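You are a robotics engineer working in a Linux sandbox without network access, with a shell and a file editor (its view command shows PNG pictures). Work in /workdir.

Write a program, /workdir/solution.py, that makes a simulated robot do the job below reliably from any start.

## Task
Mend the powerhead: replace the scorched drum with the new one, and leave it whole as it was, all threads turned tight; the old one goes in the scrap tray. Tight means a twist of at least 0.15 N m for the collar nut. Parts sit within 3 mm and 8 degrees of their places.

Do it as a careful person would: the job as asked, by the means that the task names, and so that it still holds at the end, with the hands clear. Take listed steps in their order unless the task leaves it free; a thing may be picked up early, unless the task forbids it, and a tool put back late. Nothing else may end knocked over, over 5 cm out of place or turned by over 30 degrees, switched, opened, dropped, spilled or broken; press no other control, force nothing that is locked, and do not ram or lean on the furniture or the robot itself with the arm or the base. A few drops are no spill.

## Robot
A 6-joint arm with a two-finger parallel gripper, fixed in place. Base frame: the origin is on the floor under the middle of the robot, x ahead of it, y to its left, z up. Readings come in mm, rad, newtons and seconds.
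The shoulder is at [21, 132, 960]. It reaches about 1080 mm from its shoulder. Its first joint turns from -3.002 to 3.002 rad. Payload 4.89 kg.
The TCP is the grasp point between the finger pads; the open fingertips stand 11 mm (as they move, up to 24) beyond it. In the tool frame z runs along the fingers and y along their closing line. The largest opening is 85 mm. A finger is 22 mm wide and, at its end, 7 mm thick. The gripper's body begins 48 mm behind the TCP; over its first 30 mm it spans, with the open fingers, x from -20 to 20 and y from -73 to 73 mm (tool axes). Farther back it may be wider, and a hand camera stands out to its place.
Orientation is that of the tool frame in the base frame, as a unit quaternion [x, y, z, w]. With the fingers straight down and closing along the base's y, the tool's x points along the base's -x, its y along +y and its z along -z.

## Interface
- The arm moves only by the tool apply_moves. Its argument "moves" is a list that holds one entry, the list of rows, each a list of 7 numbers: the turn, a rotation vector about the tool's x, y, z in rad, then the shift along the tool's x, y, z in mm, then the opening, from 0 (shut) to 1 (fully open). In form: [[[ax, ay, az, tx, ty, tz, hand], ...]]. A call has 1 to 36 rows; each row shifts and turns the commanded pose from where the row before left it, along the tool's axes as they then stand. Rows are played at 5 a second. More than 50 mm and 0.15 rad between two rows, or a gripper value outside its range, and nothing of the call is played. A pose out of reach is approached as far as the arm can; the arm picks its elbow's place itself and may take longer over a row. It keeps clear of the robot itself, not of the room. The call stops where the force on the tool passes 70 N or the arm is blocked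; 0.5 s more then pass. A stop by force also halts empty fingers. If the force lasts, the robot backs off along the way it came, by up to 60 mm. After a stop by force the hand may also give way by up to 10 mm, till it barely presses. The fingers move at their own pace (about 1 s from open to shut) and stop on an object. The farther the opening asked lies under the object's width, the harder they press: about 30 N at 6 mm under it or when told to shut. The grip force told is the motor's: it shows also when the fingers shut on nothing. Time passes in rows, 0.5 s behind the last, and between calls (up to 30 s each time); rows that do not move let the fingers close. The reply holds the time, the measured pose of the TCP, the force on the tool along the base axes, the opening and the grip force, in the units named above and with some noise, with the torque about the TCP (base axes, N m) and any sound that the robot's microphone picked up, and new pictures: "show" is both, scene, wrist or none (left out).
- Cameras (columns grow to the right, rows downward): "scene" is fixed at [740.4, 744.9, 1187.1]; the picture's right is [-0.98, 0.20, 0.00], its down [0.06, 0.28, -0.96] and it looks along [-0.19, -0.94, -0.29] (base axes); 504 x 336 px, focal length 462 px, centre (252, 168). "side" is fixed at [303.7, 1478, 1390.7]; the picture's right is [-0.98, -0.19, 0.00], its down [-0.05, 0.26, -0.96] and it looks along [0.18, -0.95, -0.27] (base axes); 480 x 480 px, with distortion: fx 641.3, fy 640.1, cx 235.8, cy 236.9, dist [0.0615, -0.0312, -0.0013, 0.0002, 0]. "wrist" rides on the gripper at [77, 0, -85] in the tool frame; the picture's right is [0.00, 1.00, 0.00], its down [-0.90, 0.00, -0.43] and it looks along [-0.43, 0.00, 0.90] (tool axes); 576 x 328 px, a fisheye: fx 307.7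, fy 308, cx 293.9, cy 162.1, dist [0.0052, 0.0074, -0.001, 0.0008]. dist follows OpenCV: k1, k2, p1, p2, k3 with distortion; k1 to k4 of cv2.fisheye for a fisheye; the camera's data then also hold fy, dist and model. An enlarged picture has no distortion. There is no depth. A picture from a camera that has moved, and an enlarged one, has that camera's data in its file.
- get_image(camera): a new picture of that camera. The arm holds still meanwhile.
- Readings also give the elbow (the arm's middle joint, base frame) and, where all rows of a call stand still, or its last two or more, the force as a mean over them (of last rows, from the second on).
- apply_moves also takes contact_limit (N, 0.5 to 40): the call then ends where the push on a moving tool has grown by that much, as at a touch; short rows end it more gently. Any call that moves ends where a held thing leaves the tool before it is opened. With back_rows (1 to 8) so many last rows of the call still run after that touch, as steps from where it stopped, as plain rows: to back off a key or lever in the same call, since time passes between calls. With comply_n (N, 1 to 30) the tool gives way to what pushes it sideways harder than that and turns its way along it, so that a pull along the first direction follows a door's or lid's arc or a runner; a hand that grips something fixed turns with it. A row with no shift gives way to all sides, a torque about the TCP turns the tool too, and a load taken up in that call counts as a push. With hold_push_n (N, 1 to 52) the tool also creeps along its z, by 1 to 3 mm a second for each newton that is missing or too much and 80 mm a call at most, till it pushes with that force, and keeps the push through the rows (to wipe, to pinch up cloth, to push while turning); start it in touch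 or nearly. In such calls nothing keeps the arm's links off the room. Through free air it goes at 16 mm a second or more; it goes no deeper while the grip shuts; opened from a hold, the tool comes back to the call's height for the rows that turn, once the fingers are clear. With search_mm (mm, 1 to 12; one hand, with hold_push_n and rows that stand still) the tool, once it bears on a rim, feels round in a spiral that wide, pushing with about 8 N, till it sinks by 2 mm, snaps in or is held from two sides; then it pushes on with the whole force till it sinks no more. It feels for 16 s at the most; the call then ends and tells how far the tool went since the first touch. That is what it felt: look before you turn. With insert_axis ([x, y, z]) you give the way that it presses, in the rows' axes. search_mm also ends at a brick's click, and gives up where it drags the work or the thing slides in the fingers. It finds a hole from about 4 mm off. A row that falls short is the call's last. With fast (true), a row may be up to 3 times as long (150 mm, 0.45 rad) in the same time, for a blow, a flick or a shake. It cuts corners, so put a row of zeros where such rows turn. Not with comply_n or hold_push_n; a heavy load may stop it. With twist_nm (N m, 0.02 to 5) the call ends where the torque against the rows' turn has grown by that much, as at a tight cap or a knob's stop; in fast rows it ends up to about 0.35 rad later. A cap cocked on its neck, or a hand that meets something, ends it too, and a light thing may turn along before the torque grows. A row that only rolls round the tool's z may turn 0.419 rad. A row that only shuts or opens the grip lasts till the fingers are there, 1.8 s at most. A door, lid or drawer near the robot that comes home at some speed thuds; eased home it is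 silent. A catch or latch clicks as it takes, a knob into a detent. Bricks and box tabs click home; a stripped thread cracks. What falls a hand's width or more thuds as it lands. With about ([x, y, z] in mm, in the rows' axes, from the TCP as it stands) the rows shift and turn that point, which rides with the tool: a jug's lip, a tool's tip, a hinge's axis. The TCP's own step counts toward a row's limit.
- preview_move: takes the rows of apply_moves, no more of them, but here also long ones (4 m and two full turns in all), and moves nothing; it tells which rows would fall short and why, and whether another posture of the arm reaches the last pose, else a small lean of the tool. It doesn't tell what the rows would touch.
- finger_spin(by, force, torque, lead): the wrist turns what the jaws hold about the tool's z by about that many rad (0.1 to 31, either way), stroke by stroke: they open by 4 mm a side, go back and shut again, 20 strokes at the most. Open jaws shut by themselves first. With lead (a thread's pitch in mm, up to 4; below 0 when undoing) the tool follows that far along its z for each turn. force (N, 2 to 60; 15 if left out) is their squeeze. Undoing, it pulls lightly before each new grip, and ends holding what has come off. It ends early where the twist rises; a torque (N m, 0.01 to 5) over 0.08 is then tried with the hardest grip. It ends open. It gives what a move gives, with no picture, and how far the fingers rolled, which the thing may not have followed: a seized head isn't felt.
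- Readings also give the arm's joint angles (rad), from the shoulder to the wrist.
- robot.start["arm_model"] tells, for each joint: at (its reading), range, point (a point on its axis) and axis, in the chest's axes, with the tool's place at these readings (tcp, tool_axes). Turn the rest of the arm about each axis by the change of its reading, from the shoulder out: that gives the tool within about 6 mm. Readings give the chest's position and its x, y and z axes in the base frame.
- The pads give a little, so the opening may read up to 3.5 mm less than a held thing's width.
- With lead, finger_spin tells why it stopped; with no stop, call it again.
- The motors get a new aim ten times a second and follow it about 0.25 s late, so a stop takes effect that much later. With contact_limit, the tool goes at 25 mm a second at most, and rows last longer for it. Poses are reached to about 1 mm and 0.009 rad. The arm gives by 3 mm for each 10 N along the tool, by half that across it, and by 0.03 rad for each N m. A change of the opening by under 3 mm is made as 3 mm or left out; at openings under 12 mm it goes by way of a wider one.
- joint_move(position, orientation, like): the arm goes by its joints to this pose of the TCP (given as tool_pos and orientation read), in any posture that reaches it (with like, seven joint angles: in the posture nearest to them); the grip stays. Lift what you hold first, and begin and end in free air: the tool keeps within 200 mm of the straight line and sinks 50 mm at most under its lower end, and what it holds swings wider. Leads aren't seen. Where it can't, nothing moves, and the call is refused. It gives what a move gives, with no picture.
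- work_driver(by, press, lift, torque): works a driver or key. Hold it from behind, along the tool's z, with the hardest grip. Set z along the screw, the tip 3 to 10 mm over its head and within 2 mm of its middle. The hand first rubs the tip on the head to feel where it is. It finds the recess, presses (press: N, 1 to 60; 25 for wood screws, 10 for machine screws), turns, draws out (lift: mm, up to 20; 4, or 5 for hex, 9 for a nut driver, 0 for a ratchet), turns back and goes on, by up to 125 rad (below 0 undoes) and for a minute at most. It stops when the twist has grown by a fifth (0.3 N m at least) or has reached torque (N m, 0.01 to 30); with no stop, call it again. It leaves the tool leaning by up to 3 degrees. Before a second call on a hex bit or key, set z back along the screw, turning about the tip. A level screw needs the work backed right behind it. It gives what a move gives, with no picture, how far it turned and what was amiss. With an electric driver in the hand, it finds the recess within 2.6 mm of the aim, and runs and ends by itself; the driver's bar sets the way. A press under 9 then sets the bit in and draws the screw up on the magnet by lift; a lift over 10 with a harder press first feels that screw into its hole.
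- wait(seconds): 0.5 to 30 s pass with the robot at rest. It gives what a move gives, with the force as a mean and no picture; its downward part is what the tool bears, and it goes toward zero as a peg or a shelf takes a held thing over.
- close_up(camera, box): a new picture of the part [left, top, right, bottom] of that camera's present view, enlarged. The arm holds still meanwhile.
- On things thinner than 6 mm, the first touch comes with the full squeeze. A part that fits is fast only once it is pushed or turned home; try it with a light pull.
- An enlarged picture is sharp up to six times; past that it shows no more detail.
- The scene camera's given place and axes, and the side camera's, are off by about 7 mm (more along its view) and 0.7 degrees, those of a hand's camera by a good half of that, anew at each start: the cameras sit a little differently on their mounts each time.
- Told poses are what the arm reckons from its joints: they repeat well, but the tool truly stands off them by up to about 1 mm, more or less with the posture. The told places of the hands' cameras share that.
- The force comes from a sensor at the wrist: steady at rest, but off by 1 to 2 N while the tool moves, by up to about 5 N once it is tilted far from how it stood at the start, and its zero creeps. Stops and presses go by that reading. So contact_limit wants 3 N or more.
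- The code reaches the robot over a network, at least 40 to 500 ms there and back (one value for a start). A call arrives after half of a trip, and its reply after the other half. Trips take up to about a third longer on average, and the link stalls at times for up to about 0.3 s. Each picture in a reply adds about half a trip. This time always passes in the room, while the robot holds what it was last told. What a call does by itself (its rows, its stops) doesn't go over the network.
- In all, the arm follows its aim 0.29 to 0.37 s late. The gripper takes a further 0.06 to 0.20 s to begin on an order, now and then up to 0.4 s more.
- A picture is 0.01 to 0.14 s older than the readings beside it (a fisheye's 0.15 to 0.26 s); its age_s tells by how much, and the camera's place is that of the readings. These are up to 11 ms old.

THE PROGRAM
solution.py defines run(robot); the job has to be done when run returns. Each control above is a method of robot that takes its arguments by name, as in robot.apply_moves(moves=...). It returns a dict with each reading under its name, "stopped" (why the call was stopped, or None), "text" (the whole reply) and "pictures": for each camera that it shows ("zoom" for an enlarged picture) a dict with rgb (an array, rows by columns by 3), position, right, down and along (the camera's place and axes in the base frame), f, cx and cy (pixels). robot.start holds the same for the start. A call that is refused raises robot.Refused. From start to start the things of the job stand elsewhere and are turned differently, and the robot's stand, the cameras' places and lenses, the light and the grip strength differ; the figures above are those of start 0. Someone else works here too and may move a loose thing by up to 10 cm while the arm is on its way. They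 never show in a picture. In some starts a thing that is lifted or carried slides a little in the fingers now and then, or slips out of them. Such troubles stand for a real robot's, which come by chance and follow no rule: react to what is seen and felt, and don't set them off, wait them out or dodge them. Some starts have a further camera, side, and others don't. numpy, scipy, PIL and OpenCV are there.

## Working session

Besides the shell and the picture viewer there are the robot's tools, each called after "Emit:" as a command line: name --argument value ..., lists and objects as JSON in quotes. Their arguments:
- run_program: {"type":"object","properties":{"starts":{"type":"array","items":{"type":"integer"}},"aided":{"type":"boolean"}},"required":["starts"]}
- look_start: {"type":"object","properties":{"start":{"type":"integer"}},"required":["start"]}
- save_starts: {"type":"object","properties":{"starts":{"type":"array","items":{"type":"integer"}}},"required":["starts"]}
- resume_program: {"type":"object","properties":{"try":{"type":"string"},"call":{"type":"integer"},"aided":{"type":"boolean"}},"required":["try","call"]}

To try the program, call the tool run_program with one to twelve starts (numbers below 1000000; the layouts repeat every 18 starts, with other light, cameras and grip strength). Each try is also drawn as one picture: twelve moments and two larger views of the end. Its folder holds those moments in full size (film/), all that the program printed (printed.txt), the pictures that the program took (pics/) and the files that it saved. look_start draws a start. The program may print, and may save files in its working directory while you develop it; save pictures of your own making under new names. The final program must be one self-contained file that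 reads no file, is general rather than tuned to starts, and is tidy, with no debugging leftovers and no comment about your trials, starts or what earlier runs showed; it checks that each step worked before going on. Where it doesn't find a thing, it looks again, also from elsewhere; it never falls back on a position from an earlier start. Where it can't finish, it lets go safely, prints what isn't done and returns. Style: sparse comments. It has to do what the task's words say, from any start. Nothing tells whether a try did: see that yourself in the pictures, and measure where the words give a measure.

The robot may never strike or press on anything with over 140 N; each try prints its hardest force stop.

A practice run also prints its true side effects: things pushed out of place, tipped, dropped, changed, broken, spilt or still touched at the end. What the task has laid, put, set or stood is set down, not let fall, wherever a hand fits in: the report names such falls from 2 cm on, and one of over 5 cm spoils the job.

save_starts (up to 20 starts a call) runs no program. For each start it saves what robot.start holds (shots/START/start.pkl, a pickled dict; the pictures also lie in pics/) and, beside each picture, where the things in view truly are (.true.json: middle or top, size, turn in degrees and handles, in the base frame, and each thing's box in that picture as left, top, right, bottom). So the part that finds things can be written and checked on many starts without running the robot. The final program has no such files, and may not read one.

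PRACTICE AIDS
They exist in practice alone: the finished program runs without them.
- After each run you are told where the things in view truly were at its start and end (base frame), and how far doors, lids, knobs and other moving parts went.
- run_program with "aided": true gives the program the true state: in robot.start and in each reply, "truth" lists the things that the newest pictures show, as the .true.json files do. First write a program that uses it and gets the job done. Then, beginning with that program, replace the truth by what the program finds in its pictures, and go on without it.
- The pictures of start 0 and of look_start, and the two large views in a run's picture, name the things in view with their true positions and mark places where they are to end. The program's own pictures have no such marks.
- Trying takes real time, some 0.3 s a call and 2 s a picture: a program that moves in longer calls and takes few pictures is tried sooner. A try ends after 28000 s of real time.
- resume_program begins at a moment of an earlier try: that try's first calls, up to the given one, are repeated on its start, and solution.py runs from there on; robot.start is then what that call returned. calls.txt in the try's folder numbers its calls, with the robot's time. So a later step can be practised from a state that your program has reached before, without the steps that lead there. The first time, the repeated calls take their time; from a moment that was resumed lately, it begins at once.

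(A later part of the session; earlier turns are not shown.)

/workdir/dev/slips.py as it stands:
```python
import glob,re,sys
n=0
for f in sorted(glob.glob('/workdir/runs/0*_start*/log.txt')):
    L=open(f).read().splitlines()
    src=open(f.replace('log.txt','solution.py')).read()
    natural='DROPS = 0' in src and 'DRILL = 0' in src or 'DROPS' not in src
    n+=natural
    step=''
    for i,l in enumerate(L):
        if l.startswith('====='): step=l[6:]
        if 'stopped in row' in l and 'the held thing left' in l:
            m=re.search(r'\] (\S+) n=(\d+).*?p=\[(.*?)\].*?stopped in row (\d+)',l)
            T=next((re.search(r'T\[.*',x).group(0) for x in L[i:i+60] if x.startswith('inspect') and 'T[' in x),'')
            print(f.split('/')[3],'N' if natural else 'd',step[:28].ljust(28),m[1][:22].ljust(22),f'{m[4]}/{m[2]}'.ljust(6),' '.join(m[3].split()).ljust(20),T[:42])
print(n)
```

```bash
cd /workdir; for s in 80 81; do echo "== $s"; grep -v "^  \[\|^hold\|^spot\|^gripped\|^inhand" runs/040_start$s/log.txt | sed -n '/put the scorched/,$p' | cut -c1-150 | head -120; done
```

```text
== 80
===== put the scorched drum in the tray
tray 7392.0 #36: [-225.5   88.    28. ] yaw=224.9 s=0.39 T[-224.8   90.5   15.2] y-135 t0 z[720.0, 748.0]
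set down scorched drum off by -0.6
tray 10208.0 #37: [-224.9   87.3   28. ] yaw=224.9 s=0.66 T[-224.8   90.5   15.2] y-135 t0 z[720.0, 748.0]
in tray #37: [-225.1   87.3   31.5] yaw=-136.7 s=0.54 T[-225.5   89.8   19.2] y-135 t0 z[724.0, 751.0]
FAULT tray
RETRY the scorched drum is not in the tray [-269.6  -39.6  239.9]
inspect scorched drum 40 at [-225.1   87.3   17.8] s=1.06 c=0.95 [-225.2   88.8   16.3] tilt 1 T[-225.5   89.8   19.2] y-135 t0 z[724.0, 751.0]
tray 7480.0 #43: [-225.4   87.9   28. ] yaw=224.9 s=0.42 T[-224.8   90.5   15.2] y-135 t0 z[720.0, 748.0]
set down scorched drum off by -0.2
tray 10324.0 #44: [-225.    89.5   28. ] yaw=225.0 s=0.60 T[-224.8   90.5   15.2] y-135 t0 z[720.0, 748.0]
in tray #44: [-224.5   87.6   31.5] yaw=39.9 s=0.58 T[-224.8   90.5   19.2] y-135 t0 z[724.0, 751.0]
===== fit the new drum
shaft #45: [  0.1  -0.7 126.3] yaw=0.0 s=0.66 
FAULT ('lower', 'new drum')
lowered new drum short 2.9 xy [-0.1  0.  -9.4] [-1.5   1.16  9.23]
lowered new drum short 2.8 xy [-0.2  0.  -9.5] [-1.64  1.25  9.3 ]
lowered new drum short 2.4 xy [-0.1  0.1 -9.9] [-2.94  0.6   9.01]
set down new drum off by 1.7
RETRY the new drum does not go home [340.2  99.9  70. ]
lowered new drum short 0.6 xy [ -0.2  -0.3 -11.7] [0.3 0.1 1. ]
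FAULT ('seated', 'new drum')
fitted new drum 0.00 #50: [  0.1  -0.7 126.3] yaw=0.0 s=0.00 T[ -0.4   1.2 147.2] y163 t0 z[852.0, 880.0]
RETRY the new drum does not sit right [ -0.1  -1.1 157.6]
inspect new drum 53 at [  0.1  -0.7 100.2] s=0.86 c=0.93 [ -0.2  -0.2 100.4] tilt 1 T[  0.3   0.5 102.2] y163 t0 z[807.0, 834.0]
lowered new drum short 0.2 xy [  0.    0.2 -12.1] [-0.2 -0.2  0.6]
fitted new drum 0.47 #57: [  0.3  -0.3 114. ] yaw=42.4 s=0.56 T[  0.3   0.5 102.2] y162 t0 z[807.0, 834.0]
===== fit the rim sprocket
FAULT ('lower', 'rim sprocket')
lowered rim sprocket short 3.0 xy [ -0.2   0.1 -10.3] [-1.6   1.37  9.44]
lowered rim sprocket short 2.7 xy [  0.   -0.1 -10.6] [-2.09  1.21  9.33]
lowered rim sprocket short 1.6 xy [ -0.7   0.8 -11.7] [1.48 0.26 6.38]
set down rim sprocket off by 0.2
RETRY the rim sprocket does not go home [276.    8.2  61.3]
lowered rim sprocket short 0.4 xy [ -0.1   0.  -12.9] [ 0.  -0.4  1. ]
FAULT ('seated', 'rim sprocket')
fitted rim sprocket 0.00 #62: [  0.1  -0.7 126.3] yaw=0.0 s=0.00 T[  1.   -0.2 146.2] y-137 t0 z[860.0, 869.0]
RETRY the rim sprocket does not sit right [  0.2  -0.3 156.2]
inspect rim sprocket 65 at [  0.1  -0.7 108.5] s=1.05 c=1.00 [  0.1   0.  108.4] tilt 0 T[  0.3   0.5 110.2] y-137 t0 z[824.0, 833.0]
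lowered rim sprocket short -0.0 xy [  0.1  -0.1 -13.3] [ 0.1 -0.1  0.5]
fitted rim sprocket 0.34 #69: [  0.3  -1.1 113. ] yaw=39.9 s=0.66 T[  1.   -0.2 110.2] y-141 t0 z[824.0, 833.0]
===== fit the cup washer
FAULT ('lower', 'cup washer')
lowered cup washer short 2.2 xy [ 0.   0.1 -3.7] [1.25 0.11 7.3 ]
lowered cup washer short 2.2 xy [ 0.1  0.  -3.7] [-1.65  1.02  9.4 ]
lowered cup washer short 2.2 xy [-0.5  0.5 -3.7] [-2.12  0.95  8.88]
set down cup washer off by 0.6
RETRY the cup washer does not go home [405.   35.3  52.3]
lowered cup washer short -0.5 xy [ 0.2 -0.1 -6.4] [ 0.1 -0.5  0.6]
FAULT ('seated', 'cup washer')
fitted cup washer 0.00 #74: [  0.1  -0.7 126.3] yaw=0.0 s=0.00 T[  1.   -1.6 145.2] y-135 t0 z[861.0, 867.0]
RETRY the cup washer does not sit right [  0.3  -0.7 167.4]
inspect cup washer 77 at [  0.1  -0.7 117.6] s=1.08 c=0.80 [  0.5  -0.  116.5] tilt 13 T[  0.3   0.5 119.2] y-135 t0 z[835.0, 841.0]
rescue cup washer slant 14 w 30 cost -8.1 [  0.6   0.9 139.8] [169.93   1.82   1.44  -0.  ]
turn up 0 14
set down cup washer off by 0.3
lowered cup washer short -0.9 xy [ 0.   0.  -6.8] [ 0.1 -0.4  0.5]
fitted cup washer 0.29 #81: [  0.   -1.  120.4] yaw=134.7 s=0.57 T[  1.   -0.2 119.2] y-52 t0 z[835.0, 841.0]
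===== push on the retaining collar
FAULT ('lower', 'retaining collar')
lowered retaining collar short 2.0 xy [0.2 0.1 4.9] [-0.88  0.75  8.95]
lowered retaining collar short 2.0 xy [0.1 0.1 4.9] [-1.09 -0.8   8.85]
lowered retaining collar short 2.1 xy [0.5 0.1 5. ] [-2.52  0.67  9.07]
set down retaining collar off by 2.6
RETRY the retaining collar does not go home [334.3  11.2  66.9]
lowered retaining collar short -0.4 xy [0.4 0.3 2.5] [ 0.  -0.5  1. ]
FAULT ('seated', 'retaining collar')
fitted retaining collar 0.00 #86: [  0.1  -0.7 126.3] yaw=0.0 s=0.00 T[  0.3   0.5 147.2] y-135 t0 z[860.0, 871.0]
RETRY the retaining collar does not sit right [  0.1  -0.4 174.2]
inspect retaining collar 89 at [  0.1  -0.7 123.7] s=0.65 c=1.00 [  0.    0.1 122.4] tilt 1 T[  0.3   0.5 124.2] y-135 t0 z[838.0, 849.0]
changes 90 (30, -40, 240) [[-221.0, -70.0], [-27.0, 19.0], [24.0, 56.0], [-204.0, -26.0], [-159.0, -25.0]] [1.   1.   0.98 0.96 0.94] T[  0.3   0.5 12
inspect retaining collar 93 at [-216.7  -70.3    5.2] s=-0.05 c=0.98 [-200.4  -38.7    8.4] tilt 69 T[  0.3   0.5 124.2] y-135 t0 z[838.0, 849.0]
inspect retaining collar 96 at [ -6.8 -25.8 108.6] s=0.22 c=1.00 [  0.1  -0.1 122.7] tilt 1 T[  0.3   0.5 124.2] y-135 t0 z[838.0, 849.0]
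inspect retaining collar 99 at [ 26.5  -1.7 108.6] s=0.27 c=1.00 [ -0.    0.2 122.8] tilt 1 T[  0.3   0.5 124.2] y-135 t0 z[838.0, 849.0]
inspect retaining collar 102 at [-200.3  -27.6    5.2] s=-0.12 c=0.98 [-165.9  -39.7   10.6] tilt 88 T[  0.3   0.5 124.2] y-135 t0 z[838.0, 849.0]
inspect retaining collar 105 at [-156.   -26.6    5.2] s=-0.18 c=1.00 [-133.6   -9.7   15.3] tilt 65 T[  0.3   0.5 124.2] y-135 t0 z[838.0, 849.0]
inspect retaining collar 108 at [-18.2  68.    5.5] s=-0.69 c=0.67 [-54.2  61.6  13.5] tilt 91 T[  0.3   0.5 124.2] y-135 t0 z[838.0, 849.0]
changes 109 (-20, 120, 300) [[11.0, 23.0], [32.0, 66.0], [-207.0, 126.0], [-197.0, 117.0], [-227.0, 42.0], [65.0, 75.0]] [0.73 0.34 0.33 0.33 0.25 0.2
inspect retaining collar 112 at [  2.7  29.7 110.1] s=0.40 c=1.00 [ -0.1   0.2 122.5] tilt 1 T[  0.3   0.5 124.2] y-135 t0 z[838.0, 849.0]
inspect retaining collar 115 at [20.4 61.9 84.5] s=0.05 c=0.94 [-13.7  75.4  81.8] tilt 98 T[  0.3   0.5 124.2] y-135 t0 z[838.0, 849.0]
inspect retaining collar 118 at [-203.4  124.3    7.8] s=0.00 c=0.00 [-197.3  116.6   20.9] tilt 71 T[  0.3   0.5 124.2] y-135 t0 z[838.0, 849.0]
inspect retaining collar 121 at [-223.2   42.     7.8] s=0.19 c=0.02 [-255.    48.4   17.8] tilt 81 T[  0.3   0.5 124.2] y-135 t0 z[838.0, 849.0]
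inspect retaining collar 124 at [46.5 68.9 84.5] s=-0.00 c=0.74 [86.7 72.3 85.6] tilt 58 T[  0.3   0.5 124.2] y-135 t0 z[838.0, 849.0]
changes 125 (-120, -40, 240) [[19.0, 42.0], [-178.0, -66.0], [-199.0, -28.0], [-164.0, -14.0], [-229.0, 43.0]] [1.   0.99 0.97 0.93 0.26] T[  0.3   0.
inspect retaining collar 128 at [-27.5 -10.9 108.6] s=0.38 c=0.99 [  0.1   1.1 122.9] tilt 28 T[  0.3   0.5 124.2] y-135 t0 z[838.0, 849.0]
inspect retaining collar 131 at [-177.2  -66.3    5.2] s=-0.17 c=0.99 [-157.7  -41.6   10.7] tilt 78 T[  0.3   0.5 124.2] y-135 t0 z[838.0, 849.0]
inspect retaining collar 134 at [-220.3   31.    24.6] s=0.14 c=0.68 [-187.9   24.    32.9] tilt 82 T[  0.3   0.5 124.2] y-135 t0 z[838.0, 849.0]
changes 135 (120, 120, 300) [[-58.0, 13.0], [65.0, 16.0], [226.0, 194.0], [47.0, 60.0], [169.0, 196.0], [283.0, 193.0]] [0.99 0.15 0.15 0.11 0.1  0.1 
inspect retaining collar 138 at [ 81.   24.5 110.2] s=0.29 c=0.32 [ 42.9  28.9 116.7] tilt 78 T[  0.3   0.5 124.2] y-135 t0 z[838.0, 849.0]
inspect retaining collar 141 at [195.7 151.1 110.2] s=0.19 c=0.82 [190.2 147.3  91.1] tilt 84 T[  0.3   0.5 124.2] y-135 t0 z[838.0, 849.0]
inspect retaining collar 144 at [63.4 56.9 84.6] s=0.19 c=0.05 [96.3 63.1 69. ] tilt 82 T[  0.3   0.5 124.2] y-135 t0 z[838.0, 849.0]
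inspect retaining collar 147 at [155.5 152.3 110.2] s=0.17 c=0.82 [186.4 147.3  91.2] tilt 84 T[  0.3   0.5 124.2] y-135 t0 z[838.0, 849.0]
inspect retaining collar 150 at [236.6 150.6 110.2] s=0.15 c=0.83 [197.  147.5  91.2] tilt 84 T[  0.3   0.5 124.2] y-135 t0 z[838.0, 849.0]
inspect retaining collar 153 at [128.7 143.1   5.5] s=-0.73 c=0.94 [127.1 126.8  30.4] tilt 70 T[  0.3   0.5 124.2] y-135 t0 z[838.0, 849.0]
changes 154 (180, -40, 240) [[-74.0, 20.0], [-53.0, 71.0], [216.0, 128.0]] [1.   0.99 0.13] T[  0.3   0.5 124.2] y-135 t0 z[838.0, 849.0]
inspect retaining collar 157 at [ 12.6 -25.7 108.4] s=0.29 c=1.00 [ -0.1   0.2 122.6] tilt 1 T[  0.3   0.5 124.2] y-135 t0 z[838.0, 849.0]
inspect retaining collar 160 at [214.  114.5  18.1] s=-0.42 c=0.09 [179.6 128.6  41.3] tilt 81 T[  0.3   0.5 124.2] y-135 t0 z[838.0, 849.0]
changes 161 (-270, -40, 240) [[-176.0, -35.0], [-195.0, -64.0], [-550.0, -46.0]] [1.   1.   0.11] T[  0.3   0.5 124.2] y-135 t0 z[838.0, 849.0]
inspect retaining collar 164 at [-177.7  -36.4    5.2] s=-0.06 c=1.00 [-201.8  -37.1    7.1] tilt 84 T[  0.3   0.5 124.2] y-135 t0 z[838.0, 849.0]
inspect retaining collar 167 at [-195.9  -65.2    5.2] s=-0.13 c=0.89 [-173.9  -42.5   10.3] tilt 72 T[  0.3   0.5 124.2] y-135 t0 z[838.0, 849.0]
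inspect retaining collar 170 at [-545.5  -46.9    5.2] s=0.13 c=0.68 [-567.6  -13.6   11.3] tilt 90 T[  0.3   0.5 124.2] y-135 t0 z[838.0, 849.0]
inspect retaining collar 173 at [-222.1  102.4    5.5] s=0.21 c=0.29 [-227.7   89.4   28. ] tilt 7 T[  0.3   0.5 124.2] y-135 t0 z[838.0, 849.0]
changes 174 (330, -40, 240) [] [] T[  0.3   0.5 124.2] y-135 t0 z[838.0, 849.0]
inspect retaining collar 177 at [406.8 -25.6   5.5] s=0.06 c=1.00 [406.3 -26.4   6.2] tilt 6 T[  0.3   0.5 124.2] y-135 t0 z[838.0, 849.0]
changes 178 (480, -40, 240) [[283.0, 128.0]] [0.11] T[  0.3   0.5 124.2] y-135 t0 z[838.0, 849.0]
inspect retaining collar 181 at [295.2 112.4  20.3] s=-0.01 c=1.00 [260.1 111.9  28.4] tilt 58 T[  0.3   0.5 124.2] y-135 t0 z[838.0, 849.0]
changes 181 (30, -40, 240) [[71.0, 128.0], [155.0, 44.0], [154.0, 45.0], [154.0, 46.0], [153.0, 47.0], [152.0, 48.0], [151.0, 49.0], [150.0, 50.0], [1
inspect retaining collar 184 at [112.8 -10.2 110.8] s=0.09 c=1.00 [126.6   0.7 118. ] tilt 84 T[  0.3   0.5 124.2] y-135 t0 z[838.0, 849.0]
changes 184 (-20, 120, 300) [[167.0, 22.0], [232.0, 87.0], [183.0, 99.0], [149.0, 99.0], [16.0, 76.0], [12.0, 26.0], [132.0, 127.0], [-62.0, 26.0], [-
inspect retaining collar 187 at [113.3  28.7 110.1] s=0.04 c=1.00 [128.4   3.2 116.4] tilt 77 T[  0.3   0.5 124.2] y-135 t0 z[838.0, 849.0]
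inspect retaining collar 190 at [228.6  86.7   5.2] s=-0.10 c=1.00 [264.9  75.2  18. ] tilt 67 T[  0.3   0.5 124.2] y-135 t0 z[838.0, 849.0]
inspect retaining collar 193 at [180.7  97.9   5.2] s=-0.29 c=0.50 [172.4  58.8   8. ] tilt 74 T[  0.3   0.5 124.2] y-135 t0 z[838.0, 849.0]
inspect retaining collar 196 at [146.7  98.7   5.2] s=-0.42 c=0.23 [157.7  61.2  14.8] tilt 71 T[  0.3   0.5 124.2] y-135 t0 z[838.0, 849.0]
changes 196 (-120, -40, 240) [[167.0, 39.0], [166.0, 40.0], [24.0, 44.0], [38.0, 28.0], [80.0, 75.0], [64.0, 105.0], [81.0, 124.0], [45.0, 98.0], [8.0
inspect retaining collar 199 at [ 68.8 -14.1 110.7] s=0.01 c=1.00 [ 84.4   8.2 118.6] tilt 92 T[  0.3   0.5 124.2] y-135 t0 z[838.0, 849.0]
changes 199 (120, 120, 300) [[59.0, 30.0], [-57.0, 12.0], [227.0, 94.0], [9.0, 68.0], [-14.0, 73.0], [149.0, 97.0], [181.0, 97.0], [-85.0, 39.0], [128
changes 199 (180, -40, 240) [[47.0, 44.0], [51.0, 39.0], [37.0, 54.0], [38.0, 54.0], [38.0, 53.0], [39.0, 52.0], [40.0, 51.0], [41.0, 50.0], [42.0, 49
 1.   1.   1.   1.   1.   1.   1.   1.   1.   1.   1.   1.   1.   1.   1.   1.   1.   1.   1.   1.   1.   1.   1.   1.   1.   1.   1.   1.   1.   1.  
 1.   1.   1.   1.   1.   1.   1.   1.   1.   1.   1.   1.   1.   1.   1.   1.   1.   1.   1.   1.   1.   1.   1.   1.   1.   1.   1.   1.   1.   1.  
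 1.   1.   1.   1.   1.   1.   1.   1.   1.   1.   1.   1.   1.   1.   1.   1.   1.   1.   1.   1.   1.   1.   1.   1.   1.   1.   1.   1.   1.   1.  
== 81
===== put the scorched drum in the tray
tray 7160.0 #36: [-225.8   88.6   28. ] yaw=224.9 s=0.48 T[-224.6   89.3   13.3] y-135 t0 z[720.0, 748.0]
set down scorched drum off by -0.8
tray 10888.0 #37: [-225.5   87.4   28. ] yaw=225.0 s=0.66 T[-224.6   89.3   13.3] y-135 t0 z[720.0, 748.0]
in tray #37: [-222.9   79.3   31.5] yaw=-143.7 s=0.58 T[-221.8   80.8   17.3] y-135 t0 z[724.0, 751.0]
FAULT tray
RETRY the scorched drum is not in the tray [-270.6  -39.8  240.4]
inspect scorched drum 40 at [-222.9   79.3   17.8] s=1.09 c=0.95 [-222.9   80.4   17.4] tilt 1 T[-221.8   80.8   17.3] y-135 t0 z[724.0, 751.0]
tray 7248.0 #43: [-225.6   88.9   28. ] yaw=225.1 s=0.44 T[-224.6   89.3   13.3] y-135 t0 z[720.0, 748.0]
set down scorched drum off by -0.2
tray 10888.0 #44: [-225.3   87.8   28. ] yaw=225.1 s=0.70 T[-224.6   89.3   13.3] y-135 t0 z[720.0, 748.0]
in tray #44: [-222.3   80.6   31.5] yaw=69.5 s=0.53 T[-221.8   82.2   17.3] y-135 t0 z[724.0, 751.0]
===== fit the new drum
shaft #45: [  0.2  -0.3 126.3] yaw=0.0 s=0.75 
FAULT ('lower', 'new drum')
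lowered new drum short 2.8 xy [-0.2  0.  -9.5] [ 1.45 -0.18  8.96]
lowered new drum short 2.8 xy [-0.1 -0.1 -9.5] [1.32 0.37 8.75]
lowered new drum short 2.3 xy [ -0.6   0.4 -10. ] [-2.57  1.66  8.56]
set down new drum off by 1.7
RETRY the new drum does not go home [199.6 119.7  70. ]
lowered new drum short 0.3 xy [ -0.1   0.5 -12. ] [-0.3  0.2  0.6]
FAULT ('seated', 'new drum')
fitted new drum 0.00 #50: [  0.2  -0.3 126.3] yaw=0.0 s=0.00 T[  0.3   0.5 145.3] y104 t0 z[852.0, 880.0]
RETRY the new drum does not sit right [  0.1  -0.  157.2]
inspect new drum 53 at [  0.2  -0.3 100.2] s=0.87 c=0.94 [ -0.3   0.4 100.9] tilt 0 T[  0.3   0.5 100.3] y104 t0 z[807.0, 834.0]
lowered new drum short 0.8 xy [ -0.2   0.4 -11.5] [-0.4  0.3  1.2]
fitted new drum 0.75 #57: [ -0.1   0.4 114. ] yaw=44.2 s=0.56 T[  0.3   0.5 100.3] y105 t0 z[807.0, 834.0]
===== fit the rim sprocket
FAULT ('lower', 'rim sprocket')
lowered rim sprocket short 3.0 xy [  0.2  -0.3 -10.3] [-1.92  0.62  9.13]
lowered rim sprocket short 2.9 xy [ -0.1   0.3 -10.4] [-2.28  1.01 10.42]
lowered rim sprocket short 2.4 xy [  0.6  -0.1 -10.9] [-2.    1.41  8.5 ]
set down rim sprocket off by 1.1
RETRY the rim sprocket does not go home [276.2   7.5  61.9]
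lowered rim sprocket short 0.4 xy [ -0.3   0.2 -12.9] [-0.7 -0.7  2. ]
FAULT ('seated', 'rim sprocket')
fitted rim sprocket 0.00 #62: [  0.2  -0.3 126.3] yaw=0.0 s=0.00 T[  1.8  -0.9 144.3] y-135 t0 z[861.0, 870.0]
RETRY the rim sprocket does not sit right [ -0.1  -0.2 156.2]
inspect rim sprocket 65 at [  0.2  -0.3 108.5] s=1.11 c=0.97 [  0.1  -0.2 109.1] tilt 1 T[  0.3  -0.9 108.3] y-136 t0 z[824.0, 833.0]
lowered rim sprocket short -0.1 xy [ -0.2   0.1 -13.4] [0.1 0.  2. ]
fitted rim sprocket 0.49 #69: [  0.5   0.1 113. ] yaw=43.2 s=0.69 T[  1.1  -0.2 108.3] y-132 t0 z[824.0, 833.0]
===== fit the cup washer
FAULT ('lower', 'cup washer')
lowered cup washer short 2.2 xy [ 0.1  0.2 -3.7] [-1.69 -1.07  8.59]
lowered cup washer short 2.2 xy [-0.3  0.2 -3.7] [-1.77 -1.37  8.41]
lowered cup washer short 2.1 xy [-0.5  1.  -3.8] [0.57 0.14 8.14]
set down cup washer off by 1.1
RETRY the cup washer does not go home [405.   34.1  52.7]
lowered cup washer short -0.3 xy [ 0.4  0.6 -6.2] [-0.4 -1.1  1.5]
FAULT ('seated', 'cup washer')
fitted cup washer 0.00 #74: [  0.2  -0.3 126.3] yaw=0.0 s=0.00 T[  0.4  -2.3 142.3] y-135 t0 z[860.0, 866.0]
RETRY the cup washer does not sit right [  0.2  -0.  166.6]
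inspect cup washer 77 at [  0.2  -0.3 117.6] s=1.15 c=0.79 [ -0.2   0.1 117.4] tilt 6 T[  0.3  -0.9 117.3] y-135 t0 z[835.0, 841.0]
rescue cup washer slant 0 w 30 cost -8.6 [ -0.3  -2.3 140.6] [123.27  -4.35  -3.93   0.  ]
turn up 0 0
set down cup washer off by 1.2
lowered cup washer short -0.4 xy [-0.2  0.4 -6.3] [-0.7 -0.5  1. ]
fitted cup washer 0.40 #81: [  0.6  -0.5 120.4] yaw=14.9 s=0.57 T[  1.1  -0.2 117.3] y-120 t0 z[835.0, 841.0]
===== push on the retaining collar
FAULT ('lower', 'retaining collar')
lowered retaining collar short 2.2 xy [0.1 0.2 5.1] [-1.59  0.74  8.79]
lowered retaining collar short 2.2 xy [-0.1  0.1  5.1] [-1.89 -1.06  8.81]
lowered retaining collar short 2.0 xy [-0.1 -0.1  4.9] [-3.02  1.96  8.61]
set down retaining collar off by 2.6
RETRY the retaining collar does not go home [334.7  12.3  67.1]
lowered retaining collar short -0.4 xy [-0.4  0.5  2.5] [-0.3 -0.2  1.9]
FAULT ('seated', 'retaining collar')
fitted retaining collar 0.00 #86: [  0.2  -0.3 126.3] yaw=0.0 s=0.00 T[  1.1  -0.2 145.3] y-135 t0 z[860.0, 871.0]
RETRY the retaining collar does not sit right [  0.5  -1.  174.4]
inspect retaining collar 89 at [  0.2  -0.3 123.7] s=0.06 c=1.00 [  0.   -0.1 122.9] tilt 1 T[  0.3   0.5 122.3] y-135 t0 z[838.0, 849.0]
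changes 90 (30, -40, 240) [[-20.0, 19.0], [-256.0, -39.0], [-283.0, 12.0], [26.0, 54.0], [-263.0, -5.0], [83.0, 150.0]] [1.   0.99 0.99 0.98 0.98 0.11
inspect retaining collar 93 at [ -3.7 -27.3 109.5] s=0.13 c=1.00 [  0.2   0.  123.1] tilt 1 T[  0.3   0.5 122.3] y-135 t0 z[838.0, 849.0]
inspect retaining collar 96 at [-251.7  -40.6    5.2] s=-0.06 c=1.00 [-286.9  -28.3   11.8] tilt 55 T[  0.3   0.5 122.3] y-135 t0 z[838.0, 849.0]
inspect retaining collar 99 at [-277.9    9.8    5.2] s=0.21 c=0.93 [-247.2   23.5   28.6] tilt 51 T[  0.3   0.5 122.3] y-135 t0 z[838.0, 849.0]
inspect retaining collar 102 at [ 26.1  -4.5 109.5] s=0.16 c=0.97 [  0.8  -1.3 127.2] tilt 34 T[  0.3   0.5 122.3] y-135 t0 z[838.0, 849.0]
inspect retaining collar 105 at [-257.9   -6.7    5.2] s=0.17 c=0.58 [-264.7   21.6   25.5] tilt 52 T[  0.3   0.5 122.3] y-135 t0 z[838.0, 849.0]
inspect retaining collar 108 at [68.1 79.2 85.6] s=0.27 c=0.46 [93.4 71.1 83.6] tilt 95 T[  0.3   0.5 122.3] y-135 t0 z[838.0, 849.0]
inspect retaining collar 111 at [-15.5  70.    5.5] s=-0.23 c=0.91 [-50.6  72.5   9.8] tilt 94 T[  0.3   0.5 122.3] y-135 t0 z[838.0, 849.0]
changes 112 (-20, 120, 300) [[-25.0, 8.0], [-14.0, 23.0], [-179.0, 326.0], [96.0, 259.0], [79.0, 95.0], [44.0, 75.0], [-30.0, 295.0], [-39.0, 61.0], [
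inspect retaining collar 115 at [-22.8   9.1 108.1] s=0.11 c=0.97 [  0.3   1.2 124.2] tilt 37 T[  0.3   0.5 122.3] y-135 t0 z[838.0, 849.0]
inspect retaining collar 118 at [-132.5  235.2  110.7] s=-0.58 c=1.00 [-97.1 240.6 114.9] tilt 44 T[  0.3   0.5 122.3] y-135 t0 z[838.0, 849.0]
inspect retaining collar 121 at [ 72.1 206.   82.4] s=0.26 c=0.17 [ 44.8 189.7  61.7] tilt 96 T[  0.3   0.5 122.3] y-135 t0 z[838.0, 849.0]
inspect retaining collar 124 at [30.3 61.2 85. ] s=0.46 c=0.49 [ 66.4  63.4 104.6] tilt 81 T[  0.3   0.5 122.3] y-135 t0 z[838.0, 849.0]
inspect retaining collar 127 at [ 66.4  63.4 104.6] s=0.07 c=0.87 [91.6 76.4 97.6] tilt 69 T[  0.3   0.5 122.3] y-135 t0 z[838.0, 849.0]
inspect retaining collar 130 at [ 8.7 -8.   5.5] s=-1.62 c=0.31 [ 14.1 -16.    6.9] tilt 66 T[  0.3   0.5 122.3] y-135 t0 z[838.0, 849.0]
changes 131 (-120, -40, 240) [[20.0, 39.0], [-288.0, -59.0], [-281.0, -18.0], [-275.0, 8.0], [70.0, 65.0]] [1.   0.99 0.97 0.96 0.4 ] T[  0.3   0.5 12
inspect retaining collar 134 at [-28.5 -14.4 109.6] s=0.18 c=0.95 [ -2.3  -2.2 127.2] tilt 86 T[  0.3   0.5 122.3] y-135 t0 z[838.0, 849.0]
inspect retaining collar 137 at [-285.2  -59.6    5.2] s=-0.15 c=1.00 [-277.2  -45.    12.8] tilt 90 T[  0.3   0.5 122.3] y-135 t0 z[838.0, 849.0]
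inspect retaining collar 140 at [-278.3  -19.6    5.2] s=-0.10 c=1.00 [-262.2   11.    11.1] tilt 53 T[  0.3   0.5 122.3] y-135 t0 z[838.0, 849.0]
changes 141 (120, 120, 300) [[-18.0, 10.0], [-61.0, 16.0], [-12.0, 88.0], [-18.0, 68.0], [7.0, 71.0], [50.0, 72.0], [41.0, 85.0], [-68.0, 287.0]] [0.9
inspect retaining collar 144 at [ 20.5  16.3 108.1] s=0.18 c=1.00 [ -0.   -0.1 123.3] tilt 1 T[  0.3   0.5 122.3] y-135 t0 z[838.0, 849.0]
inspect retaining collar 147 at [17.1 76.1 84.9] s=-0.05 c=1.00 [-16.   82.4  93.3] tilt 103 T[  0.3   0.5 122.3] y-135 t0 z[838.0, 849.0]
changes 148 (180, -40, 240) [[-73.0, 19.0], [-48.0, 67.0], [-13.0, 132.0], [50.0, 20.0]] [1.   0.99 0.32 0.13] T[  0.3   0.5 122.3] y-135 t0 z[838.0, 
inspect retaining collar 151 at [ 94.1 -27.5 111.4] s=-0.10 c=1.00 [ 90.5   0.4 117.9] tilt 106 T[  0.3   0.5 122.3] y-135 t0 z[838.0, 849.0]
changes 152 (-270, -40, 240) [[-284.0, -58.0], [-276.0, 8.0], [-430.0, 117.0]] [0.99 0.92 0.28] T[  0.3   0.5 122.3] y-135 t0 z[838.0, 849.0]
inspect retaining collar 155 at [-427.6  113.5    5.2] s=-0.06 c=0.98 [-394.8  108.4   10.4] tilt 66 T[  0.3   0.5 122.3] y-135 t0 z[838.0, 849.0]
inspect retaining collar 158 at [-219.3   94.6    5.5] s=0.13 c=0.03 [-224.3   78.9   27.8] tilt 13 T[  0.3   0.5 122.3] y-135 t0 z[838.0, 849.0]
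changes 159 (330, -40, 240) [[161.0, 156.0], [171.0, 141.0], [162.0, 127.0], [149.0, 144.0]] [0.27 0.26 0.25 0.25] T[  0.3   0.5 122.3] y-135 t0 z[838
inspect retaining collar 162 at [163.7 151.8   5.2] s=-0.09 c=0.97 [194.2 163.   10.9] tilt 49 T[  0.3   0.5 122.3] y-135 t0 z[838.0, 849.0]
inspect retaining collar 165 at [164.6 123.1   5.2] s=-0.06 c=0.91 [189.  144.7  13.3] tilt 48 T[  0.3   0.5 122.3] y-135 t0 z[838.0, 849.0]
inspect retaining collar 168 at [405.4 -25.9   5.5] s=-0.08 c=1.00 [403.6 -26.6   9.4] tilt 19 T[  0.3   0.5 122.3] y-135 t0 z[838.0, 849.0]
changes 169 (480, -40, 240) [[544.0, 47.0]] [0.14] T[  0.3   0.5 122.3] y-135 t0 z[838.0, 849.0]
inspect retaining collar 172 at [535.3  24.4  44.3] s=0.22 c=0.00 [554.   22.4  42.6] tilt 94 T[  0.3   0.5 122.3] y-135 t0 z[838.0, 849.0]
changes 172 (30, -40, 240) [[148.0, 57.0], [82.0, 123.0], [83.0, 122.0], [84.0, 121.0], [85.0, 120.0], [86.0, 119.0], [86.0, 118.0], [87.0, 118.0], [8
inspect retaining collar 175 at [106.5  -3.8 111.7] s=0.14 c=1.00 [128.6   5.8 117.8] tilt 103 T[  0.3   0.5 122.3] y-135 t0 z[838.0, 849.0]
inspect retaining collar 178 at [ 63.1  39.6 111.7] s=0.20 c=0.01 [33.7 23.3 93.8] tilt 80 T[  0.3   0.5 122.3] y-135 t0 z[838.0, 849.0]
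changes 178 (-20, 120, 300) [[175.0, 31.0], [175.0, 30.0], [174.0, 30.0], [173.0, 31.0], [176.0, 30.0], [171.0, 28.0], [172.0, 27.0], [169.0, 31.0], [
 1.   1.   1.   1.   1.   1.   1.   1.   1.   1.   1.   1.   1.   1.   1.   1.   1.   1.   1.   1.   1.   1.   1.   1.   1.   1.   1.   1.   1.   1.  
 1.   1.   1.   1.   1.   1.   1.   1.   1.   1.   1.   1.   1.   1.   1.   1.   1.   1.   1.   1.   1.   1.   1.   1.   1.   1.   1.   1.   1.   1.  
 1.   1.   1.   1.   1.   1.   1.   1.   1.   1.   1.   1.   1.   1.   1.   1.   1.   1.   1.   1.   1.   0.99 0.99 0.92 0.91 0.9  0.85 0.84 0.82 0.72
inspect retaining collar 181 at [119.3  25.7 110.7] s=0.18 c=0.73 [154.9  35.5 120.5] tilt 74 T[  0.3   0.5 122.3] y-135 t0 z[838.0, 849.0]
changes 181 (-120, -40, 240) [[167.0, 38.0], [166.0, 39.0], [165.0, 40.0], [164.0, 41.0], [164.0, 42.0], [163.0, 43.0], [162.0, 44.0], [161.0, 45.0], 
 1.   1.   1.   1.   1.   1.   1.   1.   1.   1.   1.   1.   1.   1.   1.   1.   1.   1.   1.   1.   1.   1.   1.   1.   1.   1.   1.   1.   1.   1.  
inspect retaining collar 184 at [ 67.2 -15.9 111.8] s=0.01 c=1.00 [ 84.8  10.1 113.7] tilt 93 T[  0.3   0.5 122.3] y-135 t0 z[838.0, 849.0]
changes 184 (120, 120, 300) [[65.0, 26.0], [125.0, 26.0], [123.0, 26.0], [-38.0, 21.0], [-60.0, 15.0], [-18.0, 10.0], [227.0, 101.0], [-3.0, 72.0], [-
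inspect retaining collar 187 at [ 80.5  27.8 110.6] s=0.09 c=0.46 [ 43.6  32.6 112.8] tilt 60 T[  0.3   0.5 122.3] y-135 t0 z[838.0, 849.0]
changes 187 (180, -40, 240) [[38.0, 55.0], [42.0, 49.0], [43.0, 48.0], [44.0, 48.0], [45.0, 47.0], [46.0, 46.0], [46.0, 45.0], [47.0, 44.0], [48.0, 43
 1.   1.   1.   1.   1.   1.   1.   1.   1.   1.   1.   1.   1.   1.   1.   1.   1.   1.   1.   1.   1.   1.   1.   1.   1.   1.   1.   1.   1.   1.  
 1.   1.   1.   1.   1.   1.   1.   1.   1.   1.   1.   1.   1.   1.   1.   1.   1.   1.   1.   1.   1.   1.   1.   1.   1.   1.   1.   1.   1.   1.  
 1.   1.   1.   1.   1.   1.   1.   1.   1.   1.   1.   1.   1.   1.   1.   1.   1.   1.   1.   1.   1.   1.   1.   1.   1.   1.   1.   1.   1.   1.  
```

```bash
cd /workdir && grep -v "^  \[\|^hold\|^spot\|^gripped\|^inhand\|^inspect retaining\|^changes\|^ [0-9]" runs/040_start80/log.txt | sed -n '/push on the retaining/,$p' | cut -c1-140 | tail -52; python3 dev/slips.py 2>&1 | tail -40 | cut -c1-150; sed -n 30,60p dev/ev.py
```

```text
FAULT ('lower', 'clutch cover')
lowered clutch cover short 2.8 xy [ 0.1 -0.1  2.8] [-1.55  1.26  8.9 ]
lowered clutch cover short 2.9 xy [ 0.  -0.1  2.9] [-1.32  1.08  9.35]
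lowered clutch cover short 2.4 xy [-0.8  0.5  2.4] [-1.45  3.29  8.49]
set down clutch cover off by 2.1
RETRY the clutch cover does not go home [535.9  26.7  79. ]
lowered clutch cover short 0.2 xy [ 0.1 -0.3  0.2] [ 0.2 -0.3 -1.6]
FAULT ('seated', 'clutch cover')
fitted clutch cover 0.00 #235: [ 13.8   0.  146. ] yaw=0.0 s=0.00 T[ 47.    2.  180.2] y-135 t0 z[879.0, 919.0]
RETRY the clutch cover does not sit right [ 27.7   0.  186.1]
inspect clutch cover 238 at [ 46.   0. 126.] s=0.82 c=0.89 [ 46.1   0.2 124.7] tilt 3 T[ 47.    0.6 127.2] y-135 t0 z[826.0, 866.0]
rescue clutch cover slant 0 w 26 cost -9 [ 27.7  -1.5 156.3] [224.64  -2.47  -2.17   0.  ]
turn up 0 0
set down clutch cover off by -1.5
SLID clutch cover 0.20 #241: [ 13.3   0.4 198.9] yaw=-135.1 s=0.70 T[ 46.2   1.3 179.2] y-135 t0 z[878.0, 919.0]
lowered clutch cover short 0.5 xy [-0.3  0.2  0.5] [ 0.2 -0.2 -2. ]
fitted clutch cover 0.27 #242: [ 13.7   0.3 146. ] yaw=-135.1 s=0.89 T[ 46.2   1.3 127.2] y-135 t0 z[826.0, 866.0]
===== tighten the inner collar nut
FAULT ('lower', 'collar nut')
lowered collar nut short 8.5 xy [ 0.1 -0.9 16.7] [ 0.5 -0.8  0.4]
lowered collar nut short 2.6 xy [ 0.4  0.5 10.8] [-1.16 -4.99  8.62]
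lowered collar nut short 2.2 xy [ 0.3  0.6 10.4] [-1.11 -1.05  8.92]
set down collar nut off by 2.7
RETRY the collar nut does not go home [334.8 -40.5  65.6]
lowered collar nut short -0.1 xy [0.3 0.5 8.1] [ 0.  -0.4  0.6]
twist 0.3 idle 0.01 18.7 19.0 36.3
FAULT tight
twist 0.47 idle 0.01 19.0 19.0 36.6
FAULT tight
twist 0.51 idle 0.0 19.0 19.0 36.4
FAULT ('seated', 'collar nut')
fitted collar nut 0.00 #247: [ 77.  -0. 145.] yaw=0.0 s=0.00 T[ 78.1   0.7 166.2] y-34 t1 z[878.0, 891.0] T[406.2 -26.8   7.2] y165 t0 z[720
RETRY the collar nut does not sit right [ 76.7  -0.3 186. ]
inspect collar nut 250 at [ 77.   -0.  138.5] s=1.18 c=0.84 [ 77.    0.3 138.1] tilt 2 T[ 78.1   0.7 140.2] y-60 t0 z[852.0, 865.0] T[406.2 
SLID collar nut -1.40 #253: [ 77.1   0.5 171.2] yaw=146.5 s=0.51 T[ 77.4   1.4 166.2] y26 t0 z[879.0, 892.0] T[406.2 -26.8   7.2] y165 t0 z[
lowered collar nut short -0.7 xy [-0.2 -0.2  7.5] [ 0.5 -0.2  0.3]
twist 0.37 idle 0.02 18.7 19.0 36.4
fitted collar nut 0.33 #254: [ 77.3  -0.2 145. ] yaw=129.4 s=0.58 T[ 78.1   0.7 140.2] y8 t0 z[852.0, 865.0] T[406.2 -26.8   7.2] y165 t0 z[
===== tighten the outer collar nut
SLID collar nut 0.20 #257: [124.5   1.5 171.5] yaw=21.7 s=0.48 T[ 78.1   0.7 140.2] y8 t0 z[852.0, 865.0] T[124.7   0.8 166.2] y-39 t0 z[878
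lowered collar nut short 0.2 xy [-0.1  1.   8.4] [ 0.2 -0.9  0.8]
twist 0.29 idle 0.01 18.7 19.0 36.8
fitted collar nut 0.63 #258: [125.4   0.5 145. ] yaw=5.9 s=0.56 T[ 78.1   0.7 140.2] y8 t0 z[852.0, 865.0] T[125.4   0.1 140.2] y-56 t0 z[85
===== check the scrap tray
tray 10268.0 #259: [-225.2   87.1   28. ] yaw=225.1 s=0.63 T[-224.8   90.5   15.2] y-135 t0 z[720.0, 748.0]
in tray #259: [-225.2   87.5   31.5] yaw=39.7 s=0.55 T[-224.8   90.5   19.2] y-135 t0 z[724.0, 751.0]
FAULT tray
inspect scorched drum 262 at [-225.2   87.5   17.8] s=1.09 c=0.97 [-225.2   89.3   16.5] tilt 1 T[-224.8   90.5   19.2] y-135 t0 z[724.0, 75
tray 7380.0 #265: [-225.5   88.2   28. ] yaw=224.9 s=0.39 T[-224.8   90.5   15.2] y-135 t0 z[720.0, 748.0]
set down scorched drum off by -0.1
tray 10376.0 #266: [-224.8   87.3   28. ] yaw=224.9 s=0.64 T[-224.8   90.5   15.2] y-135 t0 z[720.0, 748.0]
in tray #266: [-224.6   88.4   31.5] yaw=33.3 s=0.53 T[-224.8   90.5   19.2] y-135 t0 z[724.0, 751.0]
026_start13 d drill cup washer 0           travel<touch_down      7/20   197.5 17. 143.1      T[175.6 -52.1  10.9] y52 t147 z[719.0, 742
026_start13 d drill cup washer 0           fingers<shut_on        1/2    183.5 -54.7 33.8     T[188.4 -86.1   2.9] y-3 t180 z[720.0, 726
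026_start3 d drill collar nut 1           travel<touch_down      5/32   200.2 -13.9 62.      T[180.2 -41.   11.1] y42 t101 z[713.0, 748
026_start3 d drill retaining collar 1     travel<touch_down      5/17   230.7 8.4 59.2       T[204.8   6.4  15.1] y-29 t0 z[730.0, 741.
028_start16 d drill collar nut 0           roll_to<pick           5/8    76.7 0.3 177.        T[ 76.8   0.6 146. ] y-67 t0 z[860.0, 873.
028_start16 d drill clutch cover 1         lift_out<pick          10/69  421.8 119.1 101.3    T[441.4 118.9  20. ] y-135 t0 z[720.0, 760
028_start16 d drill clutch cover 2         lift_out<pick          4/4    538. 25.4 70.2       T[556.9  28.   20. ] y-137 t0 z[720.0, 760
028_start16 d drill clutch cover 2         lift_out<pick          11/69  422.7 120.7 105.1    T[440.7 119.6  20. ] y-137 t0 z[720.0, 760
028_start16 d drill clutch cover 2         lift_out<pick          14/69  422.3 119.6 299.9    T[440.7 119.6  20. ] y-137 t0 z[720.0, 760
028_start4 d drill collar nut 1           travel<touch_down      5/20   259.9 -25.3 60.1     T[252.4 -26.4  15.8] y154 t0 z[730.0, 743.
029_start23 d undo the inner collar nut    travel<touch_down      8/18   207.3 -20.7 147.7    T[208.5 -35.2  21. ] y-135 t101 z[723.0, 7
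029_start23 d undo the inner collar nut    travel<touch_down      33/34  298.2 -0.1 47.1      T[274.8   0.4  16. ] y113 t0 z[730.0, 743.
029_start23 d take off the rim sprocket    travel<touch_down      15/19  244.1 6.8 75.3       T[219.7   5.8  22. ] y-131 t0 z[738.0, 747
029_start23 d fit the rim sprocket         travel<bring_over      8/19   192.4 5.1 167.2      T[182.2   6.4  10. ] y-134 t17 z[720.0, 73
029_start23 d tighten the outer collar nut travel<bring_over      9/19   249. -12.8 78.8      T[ 76.1   0.3 139. ] y-121 t0 z[852.0, 865
029_start26 d undo the inner collar nut    travel<touch_down      6/18   185.7 -17.8 175.2    T[180.  -23.4   6.2] y-112 t0 z[720.0, 733
029_start32 d tighten the outer collar nut travel<bring_over      8/19   255.5 -12.3 70.9     T[ 76.9  -0.1 138.4] y-49 t0 z[852.0, 865.
031_start46 d put the scorched drum in the travel<step            9/9    -226.2 88.3 112.8    T[-219.7   86.3   18. ] y-84 t0 z[724.0, 7
032_start58 N take off the cover           travel<touch_down      8/28   188.2 7. 216.8       T[ 116.3 -167.8 -700. ] y-154 t0 z[0.0, 40
032_start59 N fit the cover                travel<bring_over      5/27   443.9 22.5 80.9      T[536.2  25.   20.6] y-137 t0 z[720.0, 760
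032_start59 N tighten the inner collar nut travel<bring_over      5/18   260.8 -30.3 64.2     T[311.3 -37.3  16.6] y169 t0 z[730.0, 743.
032_start61 N undo the outer collar nut    travel<touch_down      12/19  296.8 -16. 57.6      T[ 77.3  -0.1 138.8] y-135 t0 z[852.0, 865
032_start61 N fit the new drum             travel<bring_over      6/16   -133.8 -45.9 125.6   T[-179.6  -60.8   13.8] y106 t0 z[720.0, 7
032_start63 N fit the rim sprocket         travel<bring_over      11/19  119.6 4.5 180.8      T[182.7   4.9  10.8] y49 t156 z[719.0, 743
033_start68 N tighten the inner collar nut roll_to<step           7/8    76.8 0.2 183.2       T[ 76.7   0.2 146.5] y-130 t0 z[860.0, 873
033_start68 N tighten the outer collar nut travel<bring_over      16/19  139.6 -1.4 184.1     T[ 76.7   0.2 139.5] y13 t0 z[852.0, 865.0
033_start69 N take off the retaining colla travel<touch_down      12/20  217.4 9. 119.8       T[184.5   9.2   4.7] y-64 t0 z[720.0, 731.
033_start69 N take off the rim sprocket    travel<touch_down      5/19   85. 2.9 180.7        T[ 30.3  22.6 102.7] y-171 t57 z[799.0, 84
033_start71 N tighten the inner collar nut roll_to<step           8/8    76.6 0.1 185.1       T[ 77.5   0.5 146.1] y-110 t0 z[860.0, 873
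033_start72 N take off the cover           lift_out<pick          9/9    27.1 -0. 196.7       T[ 45.5  -1.3 125.2] y-134 t0 z[826.0, 866
033_start72 N take off the cover           travel<touch_down      10/10  536.8 25. 73.9       T[554.   25.5  19.2] y-133 t0 z[720.0, 760
033_start73 N undo the inner collar nut    roll_to<pick           6/8    77.1 -0. 177.3       T[ 77.2  -0.5 146. ] y-87 t0 z[860.0, 873.
034_start41 d crevice rim sprocket 0.42    travel<touch_down      3/3    99.8 125.2 37.       T[101.  119.6   4.2] y167 t0 z[720.0, 729.
035_start41 d crevice retaining collar 0.4 travel<touch_down      9/10   335. 12.1 51.        T[284.2  30.4  15.3] y-36 t180 z[730.0, 74
037_start116 N undo the outer collar nut    travel<touch_down      17/19  405.6 -25.7 45.8     T[ 78.1   0.4 139.5] y-135 t0 z[852.0, 865
037_start116 N undo the outer collar nut    travel<touch_down      6/7    406.1 -24.3 40.8     T[ 78.1   0.4 139.5] y-135 t0 z[852.0, 865
037_start116 N fit the cover                travel<bring_over      9/27   364.6 15.8 85.6      T[452.9  15.2  25.5] y-136 t3 z[720.0, 770
037_start116 N fit the cover                travel<touch_down      6/7    460.4 79.7 73.2      T[461.5  42.1  20.5] y-137 t0 z[720.0, 760
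040_start81 N push on the retaining collar fingers<shut_on        2/2    -8.6 0.5 152.5       T[  1.1  -0.2 122.3] y-145 t0 z[838.0, 849
40
    if 'drum' not in c['name']:
        p=S.make_drum('d',S.STEEL); p.put(F.at(0,0,114),F.yaw); g.append(p.blocks())
    return F,S.Obstacles(g)
def one(c):
    F,th=scene(c); run=c['run']; sh=shots(run); part=MK[c['name']](); part.put(F.at(0,0,0),F.yaw)
    try: V=[view(run,sh,c['n']-k) for k in (2,1,0)]
    except Exception: return None
    t=time.time(); s,mid,ax=S.locate(V,part.shape,F.at(*c['place']),30+part.shape.size/4,part.attitudes(),th)
    return s,float(np.linalg.norm(F.local(mid)-c['true'][0])),round(np.degrees(np.arccos(ax[2,2]))),time.time()-t
if __name__=='__main__':
    if sys.argv[1]=='collect':
        C=collect(); pickle.dump(C,open('dev/cases.pkl','wb'))
        from collections import Counter
        print(Counter((c['name'],c['inrange'],c['old'][1]<(12 if 'cover' in c['name'] else 5)) for c in C))
        for c in C:
            if c['inrange'] and c['old'][1]>(12 if 'cover' in c['name'] else 5): print(c['run'][5:],c['n'],c['name'],c['true'],np.round(c['old'],2))
    else:
        C=pickle.load(open('dev/cases.pkl','rb')); ok=lambda c,d: d<(12 if 'cover' in c['name'] else 5)
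        rng=np.random.default_rng(0)
        hard=[c for c in C if c['inrange'] and not ok(c,c['old'][1])]
        easy=[c for c in C if c['inrange'] and ok(c,c['old'][1])]; easy=sorted(easy,key=lambda c:c['old'][0])[:50]+[easy[k] for k in rng.choice(len(easy),30,False)]
        none=[c for c in C if not c['inrange'] and c['old'][1]>30]; none=sorted(none,key=lambda c:-c['old'][0])[:30]
        with Pool(2) as p:
            for name,set_ in (('hard',hard),('easy',easy),('none',none)):
                R=p.map(one,set_,1); Z=[(c,r) for c,r in zip(set_,R) if r]
                pickle.dump(Z,open(f'dev/ev_{sys.argv[1]}_{name}.pkl','wb'))
                print(name,sum(ok(c,r[1]) for c,r in Z),'/',len(Z),'hit scores',np.percentile([r[0] for c,r in Z if ok(c,r[1])] or [0],[0,10,50]).round(2).tolist(),'miss scores',np.percentile([r[0] for c,r in Z if not ok(c,r[1])] or [0],[50,90,100]).round(2).tolist(),'t',round(np.mean([r[3] for c,r in Z]),1),flush=True)
```

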